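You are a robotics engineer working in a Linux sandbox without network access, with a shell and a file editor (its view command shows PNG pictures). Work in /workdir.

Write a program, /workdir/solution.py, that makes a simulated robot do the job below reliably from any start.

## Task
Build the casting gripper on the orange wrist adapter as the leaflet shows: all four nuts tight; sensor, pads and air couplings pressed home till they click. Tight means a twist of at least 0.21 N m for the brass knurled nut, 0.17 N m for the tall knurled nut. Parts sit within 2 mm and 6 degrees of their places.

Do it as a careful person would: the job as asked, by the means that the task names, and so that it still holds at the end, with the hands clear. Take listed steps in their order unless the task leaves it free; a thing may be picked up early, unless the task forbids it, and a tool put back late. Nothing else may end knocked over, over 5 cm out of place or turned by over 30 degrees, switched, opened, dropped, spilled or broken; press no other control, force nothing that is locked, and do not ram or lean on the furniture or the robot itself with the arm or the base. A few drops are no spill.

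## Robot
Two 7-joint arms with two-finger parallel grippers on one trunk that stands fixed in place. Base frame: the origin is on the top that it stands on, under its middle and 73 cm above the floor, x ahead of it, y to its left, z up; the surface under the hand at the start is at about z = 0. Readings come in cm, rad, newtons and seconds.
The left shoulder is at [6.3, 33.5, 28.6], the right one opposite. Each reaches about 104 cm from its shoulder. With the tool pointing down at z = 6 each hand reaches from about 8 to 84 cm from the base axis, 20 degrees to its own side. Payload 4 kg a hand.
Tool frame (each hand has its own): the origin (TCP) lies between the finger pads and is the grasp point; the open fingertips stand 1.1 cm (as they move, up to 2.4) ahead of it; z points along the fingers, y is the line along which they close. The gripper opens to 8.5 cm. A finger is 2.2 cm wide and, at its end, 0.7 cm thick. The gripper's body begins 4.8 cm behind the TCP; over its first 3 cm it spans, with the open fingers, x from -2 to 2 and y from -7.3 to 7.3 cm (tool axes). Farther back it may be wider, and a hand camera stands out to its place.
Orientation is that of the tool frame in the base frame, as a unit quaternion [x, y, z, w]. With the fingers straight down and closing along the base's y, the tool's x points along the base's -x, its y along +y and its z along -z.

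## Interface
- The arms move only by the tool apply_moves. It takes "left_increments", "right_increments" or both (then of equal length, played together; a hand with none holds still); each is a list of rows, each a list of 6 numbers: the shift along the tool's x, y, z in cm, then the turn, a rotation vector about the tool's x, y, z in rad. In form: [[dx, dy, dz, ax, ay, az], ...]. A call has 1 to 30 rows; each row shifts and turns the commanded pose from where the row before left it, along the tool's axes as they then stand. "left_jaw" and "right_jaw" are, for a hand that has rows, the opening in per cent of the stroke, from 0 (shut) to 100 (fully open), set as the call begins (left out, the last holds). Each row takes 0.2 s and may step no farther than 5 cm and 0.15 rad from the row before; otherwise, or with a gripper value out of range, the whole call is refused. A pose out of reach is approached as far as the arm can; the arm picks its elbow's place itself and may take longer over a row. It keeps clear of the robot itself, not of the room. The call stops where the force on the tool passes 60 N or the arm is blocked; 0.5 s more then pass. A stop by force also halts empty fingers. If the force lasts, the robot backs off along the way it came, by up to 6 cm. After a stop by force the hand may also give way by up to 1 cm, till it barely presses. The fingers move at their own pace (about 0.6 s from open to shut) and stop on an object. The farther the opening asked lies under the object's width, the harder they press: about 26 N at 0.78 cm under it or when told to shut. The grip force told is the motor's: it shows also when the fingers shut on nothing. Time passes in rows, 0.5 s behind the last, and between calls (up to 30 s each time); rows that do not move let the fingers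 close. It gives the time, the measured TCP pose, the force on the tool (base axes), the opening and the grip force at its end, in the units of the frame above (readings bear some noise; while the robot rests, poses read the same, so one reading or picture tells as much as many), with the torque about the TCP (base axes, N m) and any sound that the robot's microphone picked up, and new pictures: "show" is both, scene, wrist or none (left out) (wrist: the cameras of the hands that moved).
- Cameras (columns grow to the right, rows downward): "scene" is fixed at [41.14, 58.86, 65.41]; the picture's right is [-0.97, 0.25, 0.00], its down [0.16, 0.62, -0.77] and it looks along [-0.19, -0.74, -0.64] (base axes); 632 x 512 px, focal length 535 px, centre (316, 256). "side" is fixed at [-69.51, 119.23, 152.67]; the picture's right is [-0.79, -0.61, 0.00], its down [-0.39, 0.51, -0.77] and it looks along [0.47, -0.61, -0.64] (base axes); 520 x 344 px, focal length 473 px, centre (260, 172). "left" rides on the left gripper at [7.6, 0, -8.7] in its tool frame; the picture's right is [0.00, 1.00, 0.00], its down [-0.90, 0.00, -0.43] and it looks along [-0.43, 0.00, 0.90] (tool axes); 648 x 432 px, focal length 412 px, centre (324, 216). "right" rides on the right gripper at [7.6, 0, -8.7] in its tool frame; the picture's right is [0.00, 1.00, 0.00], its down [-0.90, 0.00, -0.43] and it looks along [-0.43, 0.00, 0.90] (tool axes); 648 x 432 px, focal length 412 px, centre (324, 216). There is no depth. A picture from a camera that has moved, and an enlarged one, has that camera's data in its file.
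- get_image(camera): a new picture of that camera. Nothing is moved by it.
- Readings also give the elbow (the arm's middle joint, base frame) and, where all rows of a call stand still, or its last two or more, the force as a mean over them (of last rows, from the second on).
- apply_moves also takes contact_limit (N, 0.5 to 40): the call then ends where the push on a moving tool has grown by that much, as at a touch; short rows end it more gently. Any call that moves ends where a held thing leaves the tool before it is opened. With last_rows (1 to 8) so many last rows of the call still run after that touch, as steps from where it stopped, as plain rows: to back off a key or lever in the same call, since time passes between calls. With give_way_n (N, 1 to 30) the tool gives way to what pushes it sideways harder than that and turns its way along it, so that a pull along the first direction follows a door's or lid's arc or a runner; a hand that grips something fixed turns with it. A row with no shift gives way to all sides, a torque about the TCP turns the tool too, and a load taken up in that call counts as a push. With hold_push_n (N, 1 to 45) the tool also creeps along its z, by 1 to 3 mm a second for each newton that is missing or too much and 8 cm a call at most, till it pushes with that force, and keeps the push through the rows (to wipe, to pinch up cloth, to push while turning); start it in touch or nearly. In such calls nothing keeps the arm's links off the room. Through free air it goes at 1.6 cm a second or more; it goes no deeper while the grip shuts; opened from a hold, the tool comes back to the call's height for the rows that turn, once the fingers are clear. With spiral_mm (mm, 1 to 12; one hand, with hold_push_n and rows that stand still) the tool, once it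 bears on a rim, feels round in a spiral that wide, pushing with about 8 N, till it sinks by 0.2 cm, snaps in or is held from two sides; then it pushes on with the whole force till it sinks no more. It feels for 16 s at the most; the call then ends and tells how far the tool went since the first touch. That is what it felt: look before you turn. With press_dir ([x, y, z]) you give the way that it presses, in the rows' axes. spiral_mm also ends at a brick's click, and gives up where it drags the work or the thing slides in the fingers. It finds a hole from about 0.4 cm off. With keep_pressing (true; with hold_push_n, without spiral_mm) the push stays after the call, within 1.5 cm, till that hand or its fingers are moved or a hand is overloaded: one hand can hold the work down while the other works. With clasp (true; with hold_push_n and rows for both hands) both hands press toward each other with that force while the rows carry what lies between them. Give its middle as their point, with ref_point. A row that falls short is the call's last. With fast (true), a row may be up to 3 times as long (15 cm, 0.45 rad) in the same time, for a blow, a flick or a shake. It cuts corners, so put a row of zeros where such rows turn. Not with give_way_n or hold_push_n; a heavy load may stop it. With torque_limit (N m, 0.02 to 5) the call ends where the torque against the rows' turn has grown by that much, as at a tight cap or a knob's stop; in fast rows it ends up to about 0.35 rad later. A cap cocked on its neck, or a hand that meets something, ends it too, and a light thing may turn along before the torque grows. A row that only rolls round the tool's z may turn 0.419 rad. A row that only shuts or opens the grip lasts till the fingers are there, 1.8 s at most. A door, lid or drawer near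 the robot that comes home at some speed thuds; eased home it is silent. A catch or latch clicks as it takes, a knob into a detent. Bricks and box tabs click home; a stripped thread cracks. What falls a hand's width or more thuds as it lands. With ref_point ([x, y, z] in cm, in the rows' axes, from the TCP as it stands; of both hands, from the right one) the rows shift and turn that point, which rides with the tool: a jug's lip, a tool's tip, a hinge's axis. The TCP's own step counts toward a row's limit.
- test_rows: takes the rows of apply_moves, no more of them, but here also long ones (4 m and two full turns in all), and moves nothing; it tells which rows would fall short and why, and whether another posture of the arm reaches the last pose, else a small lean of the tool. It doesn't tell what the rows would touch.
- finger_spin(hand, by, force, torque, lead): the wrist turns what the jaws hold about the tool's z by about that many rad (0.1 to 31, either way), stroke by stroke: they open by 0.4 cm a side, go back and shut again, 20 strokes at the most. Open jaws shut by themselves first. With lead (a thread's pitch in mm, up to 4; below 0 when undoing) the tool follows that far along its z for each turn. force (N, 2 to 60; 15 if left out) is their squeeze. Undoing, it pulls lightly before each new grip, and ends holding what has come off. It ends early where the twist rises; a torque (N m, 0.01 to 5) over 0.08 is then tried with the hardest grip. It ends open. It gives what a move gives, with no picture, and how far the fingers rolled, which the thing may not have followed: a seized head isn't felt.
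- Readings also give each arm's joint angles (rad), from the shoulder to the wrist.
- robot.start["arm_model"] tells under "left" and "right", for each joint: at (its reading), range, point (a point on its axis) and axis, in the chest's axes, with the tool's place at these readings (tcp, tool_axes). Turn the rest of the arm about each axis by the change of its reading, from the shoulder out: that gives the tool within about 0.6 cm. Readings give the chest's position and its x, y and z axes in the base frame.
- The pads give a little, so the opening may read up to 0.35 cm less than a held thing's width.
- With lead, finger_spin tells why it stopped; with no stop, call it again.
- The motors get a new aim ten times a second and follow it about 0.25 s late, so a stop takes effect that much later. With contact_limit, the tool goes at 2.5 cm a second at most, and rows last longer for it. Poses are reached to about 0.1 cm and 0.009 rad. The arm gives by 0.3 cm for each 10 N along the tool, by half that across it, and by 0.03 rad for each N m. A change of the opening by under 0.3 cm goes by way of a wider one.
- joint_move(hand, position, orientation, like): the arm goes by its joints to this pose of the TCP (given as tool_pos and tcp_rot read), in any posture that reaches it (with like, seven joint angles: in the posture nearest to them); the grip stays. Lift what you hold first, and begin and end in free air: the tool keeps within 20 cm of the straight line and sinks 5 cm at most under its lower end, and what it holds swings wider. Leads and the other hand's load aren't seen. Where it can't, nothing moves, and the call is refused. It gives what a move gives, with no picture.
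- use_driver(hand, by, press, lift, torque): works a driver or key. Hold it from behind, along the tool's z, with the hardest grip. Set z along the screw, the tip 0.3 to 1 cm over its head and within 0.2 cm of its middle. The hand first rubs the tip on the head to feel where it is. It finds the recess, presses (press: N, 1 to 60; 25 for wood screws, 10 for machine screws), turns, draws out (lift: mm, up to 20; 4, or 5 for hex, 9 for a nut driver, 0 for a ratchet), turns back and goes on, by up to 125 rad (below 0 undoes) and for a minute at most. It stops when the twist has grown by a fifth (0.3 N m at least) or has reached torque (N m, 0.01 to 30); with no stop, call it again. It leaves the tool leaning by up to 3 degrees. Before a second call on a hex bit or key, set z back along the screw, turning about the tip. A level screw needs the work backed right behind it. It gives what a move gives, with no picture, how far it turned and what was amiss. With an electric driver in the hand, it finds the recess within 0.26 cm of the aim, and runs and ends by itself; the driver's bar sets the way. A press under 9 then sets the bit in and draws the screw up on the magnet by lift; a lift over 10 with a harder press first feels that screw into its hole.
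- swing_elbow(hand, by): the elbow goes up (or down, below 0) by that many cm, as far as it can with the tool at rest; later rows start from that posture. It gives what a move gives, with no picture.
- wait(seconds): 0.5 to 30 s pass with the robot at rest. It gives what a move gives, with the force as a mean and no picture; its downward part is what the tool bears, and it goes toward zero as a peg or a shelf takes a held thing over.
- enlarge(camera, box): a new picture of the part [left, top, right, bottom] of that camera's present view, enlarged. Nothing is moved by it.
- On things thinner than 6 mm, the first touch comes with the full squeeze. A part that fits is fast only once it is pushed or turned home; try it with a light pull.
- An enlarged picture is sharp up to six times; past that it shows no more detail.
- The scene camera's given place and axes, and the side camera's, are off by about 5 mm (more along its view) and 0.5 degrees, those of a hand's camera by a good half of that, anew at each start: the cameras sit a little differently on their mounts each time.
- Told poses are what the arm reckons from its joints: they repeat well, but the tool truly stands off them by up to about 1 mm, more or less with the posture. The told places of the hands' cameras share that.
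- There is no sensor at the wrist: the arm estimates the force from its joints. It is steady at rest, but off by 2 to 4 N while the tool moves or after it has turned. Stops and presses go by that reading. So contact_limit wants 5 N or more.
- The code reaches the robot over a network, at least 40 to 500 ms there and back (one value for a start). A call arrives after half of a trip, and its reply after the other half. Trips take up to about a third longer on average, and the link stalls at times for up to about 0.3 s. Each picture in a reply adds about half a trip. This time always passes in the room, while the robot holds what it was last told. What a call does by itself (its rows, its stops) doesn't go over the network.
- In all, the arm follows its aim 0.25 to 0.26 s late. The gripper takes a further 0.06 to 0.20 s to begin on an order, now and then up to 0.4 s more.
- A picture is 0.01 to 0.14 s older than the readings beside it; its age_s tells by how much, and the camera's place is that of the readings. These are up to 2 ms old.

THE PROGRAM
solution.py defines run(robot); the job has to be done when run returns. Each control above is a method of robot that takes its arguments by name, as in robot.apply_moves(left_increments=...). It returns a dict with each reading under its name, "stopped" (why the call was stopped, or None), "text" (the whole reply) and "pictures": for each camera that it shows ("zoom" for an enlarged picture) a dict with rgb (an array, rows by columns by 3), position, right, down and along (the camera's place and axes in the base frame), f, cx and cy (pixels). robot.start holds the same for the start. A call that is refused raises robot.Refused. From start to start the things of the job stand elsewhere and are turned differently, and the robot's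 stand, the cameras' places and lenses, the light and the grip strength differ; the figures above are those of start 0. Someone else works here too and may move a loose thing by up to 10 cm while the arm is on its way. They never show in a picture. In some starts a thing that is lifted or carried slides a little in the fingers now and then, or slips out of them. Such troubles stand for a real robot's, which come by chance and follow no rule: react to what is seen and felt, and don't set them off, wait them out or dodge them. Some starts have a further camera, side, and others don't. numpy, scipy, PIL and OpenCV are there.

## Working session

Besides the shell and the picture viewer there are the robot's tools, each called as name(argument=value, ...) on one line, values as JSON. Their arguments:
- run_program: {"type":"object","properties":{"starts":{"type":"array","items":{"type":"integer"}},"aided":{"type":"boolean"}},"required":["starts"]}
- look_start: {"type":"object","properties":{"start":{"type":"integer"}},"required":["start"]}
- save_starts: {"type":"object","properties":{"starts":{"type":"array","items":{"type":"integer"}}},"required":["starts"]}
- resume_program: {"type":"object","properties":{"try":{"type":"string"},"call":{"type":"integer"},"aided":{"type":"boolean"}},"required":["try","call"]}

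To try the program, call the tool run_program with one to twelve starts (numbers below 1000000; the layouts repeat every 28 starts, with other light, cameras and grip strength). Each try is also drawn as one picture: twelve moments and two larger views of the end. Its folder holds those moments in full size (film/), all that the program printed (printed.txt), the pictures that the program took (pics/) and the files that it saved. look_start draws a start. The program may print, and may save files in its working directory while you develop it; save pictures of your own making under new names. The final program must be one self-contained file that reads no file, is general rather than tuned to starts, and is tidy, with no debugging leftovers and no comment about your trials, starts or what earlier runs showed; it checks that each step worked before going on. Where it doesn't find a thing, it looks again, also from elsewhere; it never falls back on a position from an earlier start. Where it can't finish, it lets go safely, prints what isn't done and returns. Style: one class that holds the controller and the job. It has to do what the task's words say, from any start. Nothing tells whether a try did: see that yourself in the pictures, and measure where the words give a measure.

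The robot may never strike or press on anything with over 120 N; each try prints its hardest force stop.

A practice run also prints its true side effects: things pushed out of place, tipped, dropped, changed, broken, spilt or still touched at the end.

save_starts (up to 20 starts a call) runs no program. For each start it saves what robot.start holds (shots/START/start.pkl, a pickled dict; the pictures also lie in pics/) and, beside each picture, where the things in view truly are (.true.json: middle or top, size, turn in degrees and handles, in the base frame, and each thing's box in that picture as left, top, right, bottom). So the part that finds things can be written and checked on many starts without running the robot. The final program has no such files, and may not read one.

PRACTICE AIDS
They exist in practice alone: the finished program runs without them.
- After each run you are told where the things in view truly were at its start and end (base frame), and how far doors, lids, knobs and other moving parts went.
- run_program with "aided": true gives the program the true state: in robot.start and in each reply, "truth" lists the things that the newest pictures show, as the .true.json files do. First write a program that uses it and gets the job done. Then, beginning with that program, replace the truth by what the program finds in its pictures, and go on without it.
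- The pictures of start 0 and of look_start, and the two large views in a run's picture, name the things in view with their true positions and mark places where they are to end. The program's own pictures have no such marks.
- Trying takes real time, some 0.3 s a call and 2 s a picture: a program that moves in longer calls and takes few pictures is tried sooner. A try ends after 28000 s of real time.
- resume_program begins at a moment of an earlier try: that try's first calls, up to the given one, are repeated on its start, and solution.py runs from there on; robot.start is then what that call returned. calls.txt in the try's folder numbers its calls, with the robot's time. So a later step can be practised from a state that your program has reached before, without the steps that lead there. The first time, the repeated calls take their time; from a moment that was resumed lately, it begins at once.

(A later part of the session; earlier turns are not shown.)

```bash
cd /workdir; cat dev/p2_parts.py; cat dev/p5b_identify.py
```

```text
# ---------------------------------------------------------------- the things of the job

def bore(radius, bottom, top, x=0.0, y=0.0, flare=0.0):
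    ends = [(radius + flare, bottom - 0.005), (radius + flare, top + 0.005)]
    return turned([ends[0], *[(radius, bottom + flare), (radius, top - flare)] * bool(flare), ends[1]], None, x, y)


def coupling_shape(colour):
    return make_shape(rod(0.61, 0, 1.02, "metal", bevel=(0.12, 0)), rod(0.84, 1.02, 1.87, "metal"), rod(0.87, 1.87, 3.02, colour),
                      rod(0.7, 3.02, 3.33, colour), bore(0.4, 2.8, 3.33))


PLATE, BAR, STUD, PORT, FLANGE, JAW = 0.83, 5.2, 11.8, np.array([-5.6, 3.2]), 0.68, 4.2
ADAPTER = make_shape(
    block((-7.45, 7.45), (-8.45, 8.45), (0, PLATE), "orange"), rod(5.6, PLATE, 3.2, "orange", bevel=(0, 0.3)),
    rod(4.5, 3.2, 3.84, "metal"), block((-3, 3), (-13.8, 13.8), (3.84, BAR), "metal"), bore(1.31, BAR - 0.6, BAR),
    block((-7.98, -3), (-5.47, 5.47), (3.3, BAR), "black"),
    *(piece for side, colour in ((1, "blue"), (-1, "red")) for piece in (
        rod(0.29, BAR, 7.25, "metal", 0, side * STUD), rod(1.32, BAR - 0.5, BAR + 0.004, colour, *PORT * [1, side]),
        bore(0.63, BAR - 1.1, BAR + 0.004, *PORT * [1, side]),
        *(rod(0.57, PLATE, 1.1, "metal", x, side * 7) for x in (-6, 6)))), spacing=0.35)
TABLE = make_shape(block((-100, 200), (-200, 200), (-50, 0), "table"), spacing=4)
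WALLS = make_shape(block((37, 90), (-200, 200), (0, 200), "wall"), block((-100, 90), (-99, -59.5), (0, 200), "wall"), spacing=4)
NEIGHBOUR = make_shape(block((-18, 14), (47.5, 200), (0, 6.5), "others"), block((14, 90), (64, 200), (0, 27), "others"), spacing=4)
CABINET = make_shape(block((-150, -45), (-100, -15), (-50, 25), "others"), spacing=4)
CLUTTER = make_shape(block((-100, 200), (-200, 200), (-50, 5.5), "others"), spacing=4)
HALO = make_shape(block((-9, 5), (-15, 15), (-20, 4.5), "others"), spacing=4)
LEAFLET = make_shape(block((0, 25), (-22.2, 22.2), (0, 29.7), "paper"), spacing=4)
LEAFLET_FACE = make_shape(block((0, 0.02), (-21, 21), (0, 29.7), "paper"), spacing=0.2)
LEAFLET_ZONE = make_shape(block((0, 25), (-38, 38), (0, 30), "paper"), spacing=4)
LEAFLET_LEAN = turn(0.47 * EY)
BOARD = make_shape(block((-12, 12), (-7.5, 7.5), (0, 1.5), "board"), spacing=0.3)
SHAPES = {
    "ring": make_shape(rod(1.24, 0, 1.24, "brass", bevel=(0.1, 0.1)), bore(0.79, 0, 1.24, flare=0.1)),
    "body": make_shape(
        block((-2, 2), (-13, 13), (0, FLANGE), "blue"), block((-2.2, 2.2), (-8, 8), (FLANGE, 3.4), "blue"),
        rod(1.16, 2.9, 3.404, "yellow"), bore(0.62, 2.4, 3.404),
        *(piece for side in (1, -1) for piece in (
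            bore(0.33, 0, FLANGE, 0, side * STUD), block((-1.39, 1.39), sorted((side * 1.83, side * 7.78)), (3.4, JAW), "metal"),
            rod(0.29, JAW, 4.96, "metal", 0, side * 4.6), rod(0.29, JAW, 6.4, "metal", 0, side * 6.4))), spacing=0.3),
    "brass nut": make_shape(rod(0.71, 0, 0.75, "brass"), rod(1.36, 0.75, 1.98, "brass"), bore(0.38, 0, 1.98)),
    "sensor": make_shape(rod(0.59, 0, 1.05, "metal", bevel=(0.1, 0)), rod(0.73, 1.05, 2.8, "yellow", bevel=(0, 0.15))),
    "finger": make_shape(block((0, 5.8), (-1.2, 1.2), (0, 0.8), "metal"), block((0, 1.8), (-1.2, 1.2), (0.8, 3.5), "metal"),
                         rod(0.4, 3.5, 4.4, "metal", 0.9, bevel=(0, 0.1)), bore(0.34, 0, 0.8, 2.9), bore(0.34, 0, 0.8, 4.7)),
    "tall nut": make_shape(rod(0.71, 0, 2.52, "black"), rod(1.21, 2.52, 3.75, "black"), bore(0.38, 0, 3.75)),
    "pad": make_shape(rod(1.1, 0, 1, "seam"), turned([(1.1, 1), (1.1, 1.6), (0.7, 2.1)], "white"), bore(0.44, 0, 1)),
    "blue coupling": coupling_shape("blue"),
    "red coupling": coupling_shape("red"),
}

# How a part is held: its width between the fingers, the height of its waist, that of the fingertips while it is fitted,
# and the slant from which it surely rocks back upright.
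# How it goes in: how high over its place it meets the rim, how high it bears once it has entered, and what makes it fast.
KINDS = {
    "ring": Record(width=2.48, waist=0.62, tip=0.62, rocks=0.3, rim=0.6, entered=0.0, twist=None, clicks=False),
    "body": Record(width=4.4, waist=2.0, tip=1.2, rocks=0.0, rim=2.05, entered=0.0, twist=None, clicks=False),
    "brass nut": Record(width=2.74, waist=1.38, tip=0.85, rocks=0.13, rim=1.37, entered=0.6, twist=0.21, clicks=False),
    "sensor": Record(width=1.5, waist=1.9, tip=1.3, rocks=0.0, rim=1.0, entered=0.4, twist=None, clicks=True),
    "finger": Record(width=2.4, waist=2.0, tip=0.3, rocks=0.13, rim=2.2, entered=0.0, twist=None, clicks=False),
    "tall nut": Record(width=2.48, waist=3.15, tip=2.7, rocks=0.0, rim=1.4, entered=0.6, twist=0.17, clicks=False),
    "pad": Record(width=2.2, waist=0.8, tip=0.35, rocks=0.26, rim=0.9, entered=0.4, twist=None, clicks=True),
    "blue coupling": Record(width=1.8, waist=2.2, tip=1.7, rocks=0.0, rim=1.0, entered=0.5, twist=None, clicks=True),
    "red coupling": Record(width=1.8, waist=2.2, tip=1.7, rocks=0.0, rim=1.0, entered=0.5, twist=None, clicks=True),
}
THREAD_PITCH = 0.1
FREE_RUN = 35.0
ROLL_STEP = 0.24
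ROUNDS = 12


def leaflet_steps():
    """The parts in the leaflet's order, each with its seat on the adapter (host None) or on the part of an earlier step."""
    steps = [("ring", None, pose((0, 0, BAR - 0.6))), ("body", None, pose((0, 0, BAR))),
             *(("brass nut", None, pose((0, side * STUD, BAR + FLANGE))) for side in (1, -1)),
             ("sensor", 1, pose((0, 0, 2.4))),
             *(("finger", 1, pose((0, side * 1.7, JAW), turn(side * np.pi / 2 * EZ))) for side in (1, -1)),
             *(("tall nut", 1, pose((0, side * 6.4, JAW + 0.8))) for side in (1, -1)),
             *(("pad", finger, pose((0.9, 0, 3.5))) for finger in (5, 6)),
             ("blue coupling", None, pose((*PORT, BAR - 1))), ("red coupling", None, pose((*PORT * [1, -1], BAR - 1)))]
    return [Record(number=k, kind=kind, host=host, seat=seat, part=None) for k, (kind, host, seat) in enumerate(steps)]


SURE = 3.5
TILTS = {"ring": (0, 30, 90), "brass nut": (0, 25, 53, 90, 180), "sensor": (0, 25, 87, 180), "tall nut": (0, 25, 80, 180),
         "pad": (0, 30, 90, 128, 180), "blue coupling": (0, 25, 87, 180), "red coupling": (0, 25, 87, 180)}
LEANS = {"finger": [(0, 0), (0, -10), (0, 10), (0, -22), (0, 22), *itertools.product((-18, 18), (-16, 0, 16)),
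                    (90, 0), (-90, 0), (0, -90), (0, -70), (0, -115), (180, 38)],
         "body": [(0, 0), (2, 0), (90, 0), (-90, 0), (160, 0), (-160, 0)]}
COLOURS = {"ring": "brass", "brass nut": "brass", "sensor": "yellow", "tall nut": "black", "pad": "white", "finger": "metal",
           "body": "blue", "blue coupling": "blue", "red coupling": "red"}


def attitudes(kind):
    """The ways that a part can stand, lie or lean, as axes."""
    leans = LEANS.get(kind) or [(0, tilt) for tilt in TILTS[kind]]
    for roll, pitch in np.radians(leans):
        count = 24 if kind == "finger" else 48 if kind == "body" else 1 + int(23 * np.sin(pitch))
        for yaw in np.arange(count) * 2 * np.pi / count:
            yield turn(yaw * EZ) @ turn(pitch * EY) @ turn(roll * EX)


def has_colour(view, colour):
    if colour in ("brass", "yellow", "red", "blue"):
        return colour_mask(view, "brass" if colour == "yellow" else colour, 0.22)
    tones = view.tones - np.median(view.tones[::4, ::4], axis=(0, 1))
    grey = np.hypot(tones[..., 1], tones[..., 2]) < 0.22
    dark = view.tones[..., 0] < np.log(25 + 48)
    return grey & (dark if colour == "black" else ~dark if colour == "white" else True)


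def colour_share(view, part, things):
    """How much of the part's main colour shows where it should."""
    mask = np.zeros(view.rgb.shape[:2], np.uint8)
    for solid in sorted(part.shape.solids, key=lambda s: s.colour != COLOURS[part.kind]):
        hull = cv2.convexHull(project(view, carry(part.frame, solid.rim))[0].round().astype(np.int32))
        cv2.fillConvexPoly(mask, hull, int(solid.colour == COLOURS[part.kind]))
    pixels = np.argwhere(mask)[:, ::-1]
    pixels = pixels[::len(pixels) // 150 + 1]
    if not len(pixels):
        return 0.5
    points = on_level(view, pixels, carry(part.frame, part.shape.middle)[2])
    shown = ~np.any([hidden(t.shape, local(t.frame, points), local(t.frame, view.camera[:3, 3])) for t in view.screens + things], axis=0)
    return (has_colour(view, COLOURS[part.kind])[pixels[shown, 1], pixels[shown, 0]].sum() + 2) / (shown.sum() + 4)


WAYS = doubled(np.array([heading(a)[:2] for a in np.arange(8) * np.pi / 8]))


def ridge_windows(layer, free, reach):
    """For each direction and pixel, how clearly edges of that direction show within reach around the pixel."""
    maps, free = [], cv2.resize(free, layer.power.shape[::-1])
    faint = min(layer.faint, faintness(layer.power[free >= free.max()]))
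    for way in WAYS:
        power = np.sqrt(layer.power) * np.maximum(unit(layer.edges) @ way, 0)
        ridge = np.maximum(power - 1.15 * cv2.GaussianBlur(power, (0, 0), 1.6), 0) ** 2
        clear = cv2.blur(cv2.dilate(ridge / (ridge + 0.5 * faint ** 2), np.ones((3, 3))), (3, 3))
        maps.append(np.pad(clear * free + 0.25 * (1 - free), reach, constant_values=0.22))
    return np.lib.stride_tricks.sliding_window_view(np.array(maps, np.float32), (2 * reach + 1,) * 2, axis=(1, 2))


def may_hang(kind, axes):
    """How deep a part can hang by its collar, in a hole of a board or on its edge."""
    return float(axes[2, 2] > 0.98 and (kind == "sensor" or "coupling" in kind))


def resting(view, pixel, kind, axes, things, on_top):
    """A part in this attitude, with its middle seen at the pixel, at each height where something could bear it."""
    shape = SHAPES[kind]
    points, last = (shape.points - shape.middle) @ axes.T, -np.inf
    for level in (0, PLATE, BOARD.high[2], *np.arange(3.2, 11, 1.0) * on_top):
        middle = on_level(view, pixel, level - points[:, 2].min())
        heights = middle[2] + points[:, 2] - ground_level(middle + points * [0.8, 0.8, 1], things)
        if -0.7 < heights.min() < 0.9 and middle[2] - heights.min() > last + 0.4:
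            last = middle[2] - heights.min()
            yield thing(shape, pose(on_level(view, pixel, last) - axes @ shape.middle, axes), kind)
    middle = on_level(view, pixel, BOARD.high[2] - may_hang(kind, axes) - points[:, 2].min())
    if may_hang(kind, axes) and np.any(np.abs(ground_level(middle + 2 * points, things) - BOARD.high[2]) < 0.1):
        yield thing(shape, pose(middle - axes @ shape.middle, axes), kind)


def guesses(view, spot, kinds, things, radius, on_top):
    """For each kind whose colour shows near the spot, a few poses in which its edges meet those of the view."""
    (pixel, depth), free = project(view, spot), unexplained(view, things, on_top)
    layer = layer_for(view, view.f / depth / 9)
    reach = int(radius * view.f / depth / layer.scale)
    windows = ridge_windows(layer, free, reach)[..., ::2, ::2]
    near = free * (np.linalg.norm(np.dstack(np.indices(free.shape)[::-1]) - pixel, axis=2) < reach * layer.scale)
    for kind in kinds:
        if np.sum(near * has_colour(view, COLOURS[kind])) * (depth / view.f) ** 2 < 0.25:
            continue
        shape, found = SHAPES[kind], []
        for axes in attitudes(kind):
            drawn = drawn_edges(view, shape, pose(spot - axes @ shape.middle, axes))
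            some = slice(None, None, len(drawn.points) // 90 + 1)
            x, y = (drawn.pixels[some] / layer.scale).astype(int).T
            way = np.argmax(doubled(drawn.normals[some]) @ WAYS.T, axis=1)
            scores = np.tensordot(drawn.lengths[some], windows[way, y, x] - 0.25, 1) * some.step
            shift = np.array(np.unravel_index(scores.argmax(), scores.shape))[::-1] * 2 - reach
            found.append((scores.max(), pixel + shift * layer.scale, axes))
        found.sort(key=lambda guess: -guess[0])
        for _, at, axes in found[:4 + len(found) // 120] + [guess for guess in found if guess[2][2, 2] > 0.99999][:1]:
            yield from (part for part in resting(view, at, kind, axes, things, on_top) if colour_share(view, part, []) > 0.3)


def gap_below(part, things):
    points = carry(part.frame, part.shape.points)
    return np.min(points[:, 2] - ground_level(points, things))


def leans_on_nothing(part, things):
    """Whether a part that is nearly upright touches none of the things above its foot."""
    points = placed([part.frame], part_balls(part.shape))[0]
    return abs(part.frame[2, 2]) > 0.85 and gap_to_things(points[None, points[:, 2] > points[:, 2].min() + 0.5], things)[0] > 0.45


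def nearby(part, things, gap=4.0):
    return [t for t in things if gap_to_place(middle_of(part), [t], part.shape.radius) < gap]


def variants(part, things):
    """The part as it is, and set level on the ground if it leans a little, or free to lean if it is level."""
    yield part
    axes, middle = part.frame[:3, :3], middle_of(part)
    if is_level(part):
        yield thing(part.shape, moved(part.frame, np.array([0, 0, 0, 0.01, 0, 0]), middle), part.kind)
    elif abs(axes[2, 2]) > 0.87:
        axes = axes_from(np.sign(axes[2, 2]) * EZ, axes[:, 0])
        level = thing(part.shape, pose(middle - axes @ part.shape.middle, axes), part.kind)
        yield thing(part.shape, shifted(level.frame, -gap_below(level, things) * EZ), part.kind)


def judged(part, close, far, things):
    """The part fitted to close and far views, with a score for how well they bear it out.

    A level part stays level; one that leans is brought down on the ground, if that is near.
    """
    screens, level = nearby(part, things), is_level(part)
    part = thing(part.shape, fit(part.shape, part.frame, close + far, (min(part.shape.radius / 5 + 0.1, 0.8), 0.5, 0.4, 0.3, 0.3, 0.2, 0.2, 0.12, 0.12),
                                 LEVEL if level else (0.6, 0.6, 0.6, 0.3, 0.3, 0.3), screens), part.kind)
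    gap, hangs = gap_below(part, things), may_hang(part.kind, part.frame)
    if not level and not hangs and 0.1 < abs(gap) < 0.6:
        ray = middle_of(part) - close[-1].camera[:3, 3]
        part.frame = fit(part.shape, shifted(part.frame, -gap * ray / ray[2]), close + far, (0.2, 0.12), (0.3, 0.3, 1e-3, 0.02, 0.02, 0.02), screens)
        gap = gap_below(part, things)
    evidence = sum(np.dot(agreement(part.shape, part.frame, views, 0.12, screens), (1, -0.3)) / max(len(views), 1) for views in (close, far))
    colour = np.mean([colour_share(view, part, screens) for view in close])
    part.score = (evidence + level * (1 + 0.1 * abs(evidence)) - 20 * max(0, 0.7 - colour)
                  - 5 * max(0, gap - 0.3 - 0.3 * hangs, -gap - 0.3 - hangs) - 2 * (not level and leans_on_nothing(part, screens)))
    part.views = close
    return part


def alike(a, b, within=0.7):
    axis = angle(a.frame[:3, 2], b.frame[:3, 2])
    return (a.kind == b.kind and np.linalg.norm(middle_of(a) - middle_of(b)) < within
            and (min(axis, np.pi - axis) if a.kind == "ring" else axis) < 0.45)


def showing(views, place, things, count):
    """The views that show a place best."""
    clear = [v for v in views if in_picture(v, project(v, place)[0], 15) and not any(
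        hidden(t.shape, local(t.frame, place[None]), local(t.frame, v.camera[:3, 3]))[0] for t in v.screens + things)]
    return sorted(clear, key=lambda v: project(v, place)[1] / v.f)[:count]


def ranked(parts, close, far, things):
    """The distinct ones among guessed parts, fitted and scored, the likeliest first."""
    parts = sorted((judged(part, close, far, things) for part in parts), key=lambda part: -part.score)
    return [part for k, part in enumerate(parts)
            if not any(alike(part, better, 0.35) and is_level(part) == is_level(better) for better in parts[:k])][:5]


def held_pose(shape, before, view):
    """The pose of a part between the fingers, which may have slid or swung since, and how much of it the view bears out.

    A view hardly tells a shift along its line of sight, so the least change that explains it is taken.
    """
    axes, pivot = view.tool[:3, :3], carry(view.tool, 1.5 * EZ)
    expected = agreement(shape, before, [view])[1]

    def shown(frame):
        found, length = agreement(shape, frame, [view], 0.12)
        return found / max(length, 0.8 * expected)

    def merit(frame):
        across, _, along = np.abs((carry(frame @ inverse(before), pivot) - pivot) @ axes)
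        return shown(frame) - 0.3 * min(across, 0.4) - 0.15 * min(along, 0.4) - 0.3 * min(apart(frame, before)[1], 0.2)

    best = fit(shape, before, [view], (0.25, 0.2, 0.12, 0.08, 0.06), (0.08, 0.06, 0.01, 0.03, 0.04, 0.03), axes=axes)
    swings = np.arange(-1, 1.01, min(0.25, 0.85 / shape.radius))
    for starts, play in (([(0, 0.6, 0), *((0, 0, tilt) for tilt in swings[np.abs(swings) < 0.4])], 0.01),
                         (itertools.product((-0.5, 0, 0.5), (-0.5, 0.4, 1.2), np.arange(-2, 3) * 0.3), 0.15)):
        slid = [fit(shape, moved(before, np.r_[axes @ (x, 0, z), tilt * axes[:, 1]], pivot), [view],
                    (0.5, 0.4, 0.3, 0.2, 0.12, 0.08, 0.06), (play, 0.06, 0.4, 0.03, 0.2, 0.03), axes=axes) for x, z, tilt in starts]
        best = max([best] + slid, key=merit)
        if shown(best) > 0.45:
            break
    return best, shown(best)
```

```bash
cd /workdir; cat dev/p7_survey.py; cat dev/p5c_grasp.py
```

```text
    # ------------------------------------------------------------ learning where things are

    def locate_adapter(self):
        between = np.mean([self.tool(hand)[1, 3] for hand in HANDS])
        seen = orange_place([make_view(picture) for picture in self.robot.start["pictures"].values()])
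        for place in [seen] * (seen is not None) + [np.array([33, between + y, 0]) for y in (0, 20, -20, 40)]:
            place = np.array([np.clip(place[0], 28, 36), place[1], 0])
            view = self.go_and_look(HANDS, [(viewpoint(place, a, 1.5, 46), 0) for a in np.arange(8) * np.pi / 4])
            frame = view and find_adapter(view)
            if frame is not None:
                self.adapter = thing(ADAPTER, pose(frame[:3, 3] * [1, 1, 0], axes_from(EZ, frame[:3, 0])))
                self.fitted.append(self.adapter)
                corner = pose(self.adapter.frame[:3, 3])
                self.room += [thing(shape, corner) for shape in (WALLS, NEIGHBOUR, CABINET)]
                self.furniture = [thing(LEAFLET_ZONE, corner @ pose((11, 0, 0), LEAFLET_LEAN))]
                return view
        raise RuntimeError("the adapter is nowhere to be seen")

    def adapter_views(self, hand):
        """Three close views of the adapter, with the camera on as different sides of the hand as the arm allows."""
        target, views = carry(self.adapter.frame, (-1, 0, BAR)), []
        inward = np.arctan2(*(self.arms[hand].shoulder - target)[1::-1])
        options = np.array(list(itertools.product(np.arange(-8, 8) * np.pi / 8, (0.8, 1.0, 1.2, 1.5, 1.9, 2.2), (20, 25, 32, 42))))
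        tools = np.array([viewpoint(target, inward + azimuth, elevation, distance) for azimuth, elevation, distance in options])
        for side in np.array([-1.5, 0, 1.5]) * (-1 if self.joints(hand)[6] > 0 else 1):
            costs = np.abs(options - (side, 1.2, 0)) @ (10, 6, 0.5)
            for view in views:
                costs += [40 * max(0.8 - apart(tool, view.tool)[1], 0) for tool in tools]
            views += filter(None, [self.go_and_look([hand], list(zip(tools, costs)))])
        return views

    def overhead_view(self, hands, x, y, distance):
        """A view straight down on a place given in the adapter's frame."""
        target = carry(self.adapter.frame, (x, y, 0))
        return self.go_and_look(hands, [(viewpoint(target, a + b, elevation, distance), 12 * abs(b) + 12 * abs(elevation - 1.5))
                                        for a in (-np.pi / 2, np.pi / 2) for b in (0, -0.4, 0.4) for elevation in (1.2, 1.5, 1.8)])

    def overhead_views(self, hand, x):
        """Views down on the hand's share of the table."""
        stations = [y for y in STATIONS if (self.adapter.frame[1, 3] * 1.3 + y > 0) == (hand == "left")]
        return list(filter(None, (self.overhead_view([hand], x, y, 45) for y in stations[::1 if hand == "left" else -1])))

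    def survey(self):
        """Finds the adapter, learns the cameras' errors from it, and finds the boards, the leaflet and the parts."""
        for hand in HANDS:
            self.set_posture(hand)
        views = [self.locate_adapter()]
        for hand in (views[0].hand, OTHER[views[0].hand]):
            views += self.adapter_views(hand) + self.overhead_views(hand, -7)
        self.adapter.frame = calibrate(ADAPTER, self.adapter.frame, views, self.errors,
                                       (0.8, 0.7, 0.6, 0.5, 0.4, 0.3, 0.3, 0.2, 0.2, 0.15, 0.1, 0.1, 0.07, 0.07))
        self.furniture = find_furniture(views, self.adapter)
        self.take_stock(views)

    def missing(self):
        """The kinds of which fewer parts are known than the steps need."""
        known = [t.kind for t in self.fitted + self.loose + list(filter(None, self.held.values()))]
        needed = [step.kind for step in self.steps]
        return [kind for kind in KINDS if known.count(kind) < needed.count(kind)]

    def close_view(self, place, size, earlier, slope=1.05):
        """A view of a place, past the things around it and from another side than the earlier views."""
        probes = place + np.array([[0, 0, -0.8], *(0.3 * size * heading(a) - 0.5 * EZ for a in np.arange(6) * np.pi / 3)])
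        options = list(itertools.product(np.arange(12) * np.pi / 6, (0.5, 0.8, 1.05, 1.3, 1.55), (0, 6, 14)))
        tools = np.array([viewpoint(place, azimuth, elevation, 13 + 1.5 * size + far) for azimuth, elevation, far in options])
        eyes = (tools @ CAMERA)[:, :3, 3]
        costs = np.array([6 * abs(elevation - slope) + far / 2 for _, elevation, far in options])
        for item in self.scenery():
            blocked = hidden(item.shape, local(item.frame, np.tile(probes, (len(eyes), 1))), local(item.frame, eyes.repeat(len(probes), 0)))
            costs += 30 * blocked.reshape(len(eyes), -1).mean(axis=1)
        for view in earlier:
            costs += 30 * np.maximum(0.7 - angle(eyes - place, view.camera[:3, 3] - place), 0)
        return self.go_and_look(HANDS, list(zip(tools, costs)), place, size)

    def side_views(self, place, size, count):
        views = []
        for _ in range(count):
            views += filter(None, [self.close_view(place, size, views)])
        return views

    def examine(self, spot, kinds, far, least_views=1):
        """Looks closely at a spot, from further sides while in doubt, and notes the part that lies there; tells whether one does."""
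        size, things, close, parts = 15 if kinds == ["body"] else 6, self.scenery(), [], []
        on_top = spot is not None and spot[2] > 4
        while spot is not None and len(close) < 3:
            view = self.close_view(spot, size, close)
            if not view:
                break
            close = close + [view]
            parts = ranked([*guesses(view, spot, kinds, things, 3.2 + size / 15, on_top), *parts], close, showing(far, spot, things, 3), things)
            score = parts[0].score if parts else 0
            spot = middle_of(parts[0]) if score > SURE else spot
            rivals = [part for part in parts[1:] if part.score > score - 2 and np.linalg.norm(middle_of(part) - spot) < 2.5]
            plain = score > 2 * SURE and is_level(parts[0]) and not rivals
            if len(close) >= least_views and (plain or score < 1 or (score > SURE and len(close) > 1)):
                break
        found = [part for part in parts[:1] if part.score > SURE and not any(alike(part, known) for known in self.loose + self.fitted)]
        self.loose += found
        return bool(found)

    def take_stock(self, views, least_views=1, near=None):
        """Examines what the views show on the table beside the known things, from near a place on, till no part is missing."""
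        for view in views:
            view.doubt = 0.35
        if "body" in self.missing():
            self.examine(blue_spot(views, self.scenery(), self.adapter, False), ["body"], views, least_views)
        kinds, visited = sorted({step.kind for step in self.steps if not step.part} - {"body"}), []
        for least in (0.3, 0.22, 0.14):
            spots = busy_spots(views, self.scenery(), self.adapter) if set(kinds) & set(self.missing()) else []
            spots = [spot for strength, spot in spots if strength > least][:20]
            while spots and set(kinds) & set(self.missing()):
                spot = spots.pop(0 if near is None else np.argmin(cdist(spots, [near])))
                explained = gap_to_place(spot, self.loose + self.room[1:] + self.furniture[-1:]) < 0.8
                if not explained and all(np.linalg.norm(spot - seen) > 1.5 for seen in visited):
                    if self.examine(spot, kinds, views, least_views) and gap_to_place(spot, self.loose[-1:]) > 1.5:
                        self.examine(spot, kinds, views, least_views)
                    visited.append(spot)
                    near = near if self.last_seen else spot

    def search_gripper(self, kind, near):
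        """Looks for a part on the gripper and under it, beginning near a place."""
        if kind == "body":
            views = self.side_views(carry(self.adapter.frame, BAR * EZ), 14, 3)
            self.examine(blue_spot(views, self.scenery(), self.adapter, True), [kind], views, 2)
            return
        places = carry(self.adapter.frame, [(-6, 0, 0), *((0, y, 0) for y in (-10.5, -3.5, 3.5, 10.5))])
        places = np.array(sorted(places, key=lambda place: np.linalg.norm(place - near)))
        tops = places + np.outer(ground_level(places + 20 * EZ, self.fitted), EZ)
        for spot in [*tops, *(place for place in places if gap_to_place(place + 2 * EZ, self.fitted) > 0)]:
            if kind in self.missing():
                self.examine(spot + 1.3 * EZ, [kind], [], 2)

    def search(self, kind):
        """Looks for a missing part where it was last seen, about the gripper, and all over the table."""
        place = self.last_seen.get(kind)
        ways = [lambda x=x: self.take_stock([view for hand in HANDS for view in self.overhead_views(hand, x)], 2, place) for x in (-14, 2)]
        near = place is not None and gap_to_place([*place[:2], BAR], [self.adapter]) < FAR
        ways.insert(0 if near else 1, lambda: self.search_gripper(kind, place if near else middle_of(self.adapter)))
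        if place is not None:
            ways.insert(0, lambda: self.take_stock(self.side_views(place * [1, 1, 0], 18, 2), near=place))
        for way in ways:
            if kind in self.missing():
                way()
        if kind not in self.missing():
            self.last_seen.pop(kind, None)

    def find_lost(self):
        for kind in list(self.last_seen):
            self.search(kind)

    def confirm(self, part, view):
        """Brings a loose part's pose up to date from a new view; a part that has left its place is noted as missing."""
        things = self.scenery(without=part)
        seen = judged(part, [view], [], things)
        if seen.score < SURE / 2 or np.linalg.norm(middle_of(seen) - middle_of(part)) > 0.8:
            self.lose(part)
            raise RuntimeError(f"the {part.kind} is no longer where it was")
        for earlier in part.views:
            earlier.doubt = 0.2
        vars(part).update(vars(ranked(variants(part, things), part.views[-2:] + [view], [], things)[0]))
        part.frame = fit(part.shape, part.frame, [view], (0.3, 0.2, 0.12, 0.08), LEVEL, nearby(part, things))

    def lose(self, part):
        self.loose = [t for t in self.loose if t is not part]
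        self.last_seen[part.kind] = middle_of(part)


# ---------------------------------------------------------------- grasps

STANDOFF = 7.5
HOVER = 4.5
TOUCHING = 0.1


def symmetries(kind):
    """The turns about its upright axis that leave a part as it is."""
    count = {"finger": 1, "body": 2}.get(kind, 24)
    return np.array([pose(axes=turn(2 * np.pi * k / count * EZ)) for k in range(count)])


def tool_poses(point, closing, down, width, pitches, depths, offsets):
    """Poses of the tool on a part, pitched away from down; the fingertips reach past the point by the depths."""
    down = unit(down - closing * (down @ closing))
    tools = np.tile(np.eye(4), (len(pitches), 1, 1))
    tools[:, :3, :3] = np.column_stack([np.cross(closing, down), closing, down]) @ turn(np.outer(pitches, EY))
    tools[:, :3, 3] = point + tools[:, :3, 0] * np.reshape(offsets, (-1, 1)) + tools[:, :3, 2] * np.reshape(depths - fingertip(width), (-1, 1))
    return tools


def make_grip(tool, width, play, cost, **more):
    return Record(tool=tool, width=width, opening=width + 2 * play, cost=cost + 10 * (0.7 - play), **more)


@functools.lru_cache(maxsize=None)
def fitting_grips(kind):
    """The grips, from above, with which a part can be fitted; those that differ only by its symmetry share a plain pose."""
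    width, tip = KINDS[kind].width, KINDS[kind].tip
    if kind == "body":
        options = [((0, y, tip + 0.8), EX, pitch, 0.8, 4 * abs(y) + 30 * abs(pitch))
                   for y in (0, -2.5, 2.5, -5, 5) for pitch in (0, -0.25, 0.25, -0.5, 0.5)]
    elif kind == "finger":
        options = [((x, 0, z), side * EY, 0, 0, cost) for side in (1, -1) for x, z, cost in ((2.2, tip, 0), (1.6, 1.2, 8))]
    else:
        options = [((0, 0, tip + 1.1 * abs(pitch)), EY, pitch, 0, 100 * abs(pitch)) for pitch in (0, -0.12, 0.12)]
    plains = [(tool_poses(point, closing, -EZ, width, [pitch], depth, 0)[0], cost) for point, closing, pitch, depth, cost in options]
    return [make_grip(spin @ plain, width, play, cost, plain=plain)
            for plain, cost in plains for spin in symmetries(kind) for play in (0.7, 0.4)]


def holds(part):
    """Where a part can be held: points on it, each with the line along which the fingers close, the width and a cost."""
    kind, shape = KINDS[part.kind], part.shape
    if part.kind == "body":
        return [((0, y, kind.waist), EX, kind.width, 2.5 * abs(y)) for y in (0, -3, 3, -6, 6)]
    if part.kind == "finger":
        return [((0.9, 0, 2.3), EY, 2.4, 0), ((1.1, 0, 1.1), EY, 2.4, 0), ((4.2, 0, 0.45), EY, 2.4, 4),
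                ((0.9, 0, 2.5), EX, 1.8, 0), ((3.8, 0, 0.4), EZ, 0.8, 4), ((2.9, 0, 0.4), EX, 5.8, 8)]
    level = axes_from(EZ, part.frame[2, :3])[:, 1]
    bands = [(kind.waist, kind.width, 0), (kind.waist + 0.3 + 0.2 * (part.kind == "pad"), kind.width, 3)]
    bands += [(1.4, 1.48, 4)] * (part.kind == "tall nut")
    return ([(z * EZ, spin[:3, :3] @ level, width, cost) for z, width, cost in bands for spin in symmetries(part.kind)[:12]]
            + [(shape.middle, EZ, shape.high[2], 4)])


def rests(part, closing, upright):
    """The sides of a part that may point up when it is set down, each with its slant from a true rest."""
    if upright:
        ups, rocks = [EZ, -EZ][:1 + (part.kind == "ring")], KINDS[part.kind].rocks
        return [(turn(slant * closing) @ up, abs(slant)) for up in ups for slant in {0, -rocks, rocks} if abs(up @ closing) < 0.1]
    across = np.cross(closing, EZ) if abs(closing[2]) < 0.1 else part.frame[2, :3] * [1, 1, 0]
    ups = {"finger": [EX, EY, -EY], "body": []}.get(part.kind, [unit(across), -unit(across)])
    return [(up, 0) for up in ups if abs(up @ closing) < 0.1]


def moving_grips(part, upright, count, random):
    """Grips with which a part can be taken and set down on the table, upright or lying; rest is its pose there."""
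    down, found = -part.frame[2, :3], []
    options = [(point, side * closing, width, cost, up, slant) for point, closing, width, cost in holds(part) for side in (1, -1)
               if abs(down @ closing) < 0.45 for up, slant in rests(part, closing, upright) if angle(up, -down) < 2.0]
    for point, closing, width, cost, up, slant in options:
        pitches, depths, offsets, plays = random.uniform([-1.15, 0.25, -0.8, 0.3], [1.15, 1, 0.8, 0.9], (count // len(options) + 1, 4)).T
        tools, plays = tool_poses(point, closing, down, width, pitches, depths, offsets), np.minimum(plays, 0.7).round(1)
        leans = np.array([angle(tools[:, :3, 2], way) for way in (down, -up)])
        rest = pose(-np.min(part.shape.points @ up) * EZ, axes_from(up, closing).T)
        keep = np.flatnonzero(leans.max(axis=0) < 1.15)
        if not len(keep):
            continue
        gaps = np.minimum(*(lowest(hands_at(frame @ tools[keep], width)) for frame in (rest, part.frame)))
        keep, gaps = keep[gaps > TOUCHING], gaps[gaps > TOUCHING]
        if len(keep):
            fits = gap_to_things(hands_at(tools[keep], width), [thing(part.shape, pose())]) > -0.07
            costs = cost + 8 * abs(down @ closing) + 18 * slant + 6 * (leans ** 2).sum(axis=0) + 8 * (1 - depths) + 4 * np.abs(offsets)
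            found += [make_grip(tools[i], width, plays[i], costs[i] + 12 * max(0.45 - gap, 0), rest=rest)
                      for i, gap in zip(keep[fits], gaps[fits])]
    return found


def dragging_grips(part, count, random):
    """Poses on a part in which the shut fingertips hover just over its top."""
    points, grips = carry(part.frame, part.shape.points), []
    tops, tips = points[points[:, 2] > points[:, 2].max() - 0.25], hand_balls(0.0)
    for bearing, lean, roll, share in random.uniform(0, [2 * np.pi, 1.15, 2 * np.pi, 1], (count, 4)):
        axes = axes_from(np.sin(lean) * heading(bearing) - np.cos(lean) * EZ, heading(roll))
        low = tips[:, :3] @ axes.T - np.outer(tips[:, 3], EZ)
        low = low[low[:, 2] < low[:, 2].min() + 0.05].mean(axis=0)
        aside = share * (random.choice(tops) - tops.mean(axis=0))
        touch = np.append((tops.mean(axis=0) + aside)[:2], tops[:, 2].max() + 0.2)
        grips.append(Record(tool=inverse(part.frame) @ pose(touch - low, axes), width=0.0, opening=0.0,
                            cost=6 * lean + 10 * np.linalg.norm(aside)))
    return grips


def standoff(tool):
    """The pose from which the hand goes in to grip."""
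    return backed(tool, STANDOFF / max(-tool[2, 2], 0.6))


def strain(joints):
    """What a posture costs for fine work: a stretched arm is soft, and joints near their ends leave no room to correct."""
    over = np.abs(joints[..., [0, 3, 6]]) - (1.6, 2.4, 2.6)
    return 25 * np.maximum(1.0 - joints[..., 3], 0) + np.maximum(over, 0) @ (25, 40, 15)


def way_out(part, grip, things):
    """The tool's poses that take a gripped part out from among the things, or None."""
    tool, best = part.frame @ grip.tool, (-0.4, None)
    sideways = [0.35 * EZ + length * heading(a) for length in (2, 4.5, 7) for a in np.arange(8) * np.pi / 4]
    for first in [EZ, -4 * tool[:3, 2], *sideways]:
        way = [shifted(tool, first), shifted(tool, first + (STANDOFF - first[2]) * EZ)]
        tools = np.array([tool] + through([tool] + way, step=0.5))
        gaps = gap_to_things(placed(tools @ inverse(grip.tool), part_balls(part.shape)), things)
        wanted = np.minimum(gaps[0] - 0.05 + 0.25 * np.linalg.norm(tools[:, :3, 3] - tool[:3, 3], axis=1), 0.25)
        slack = min(np.min(gaps - wanted), 4 * gap_to_things(hands_at(tools, grip.width), things).min())
        if slack >= 0:
            return way
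        best = max(best, (slack, way), key=lambda pair: pair[0])
    return best[1]
```

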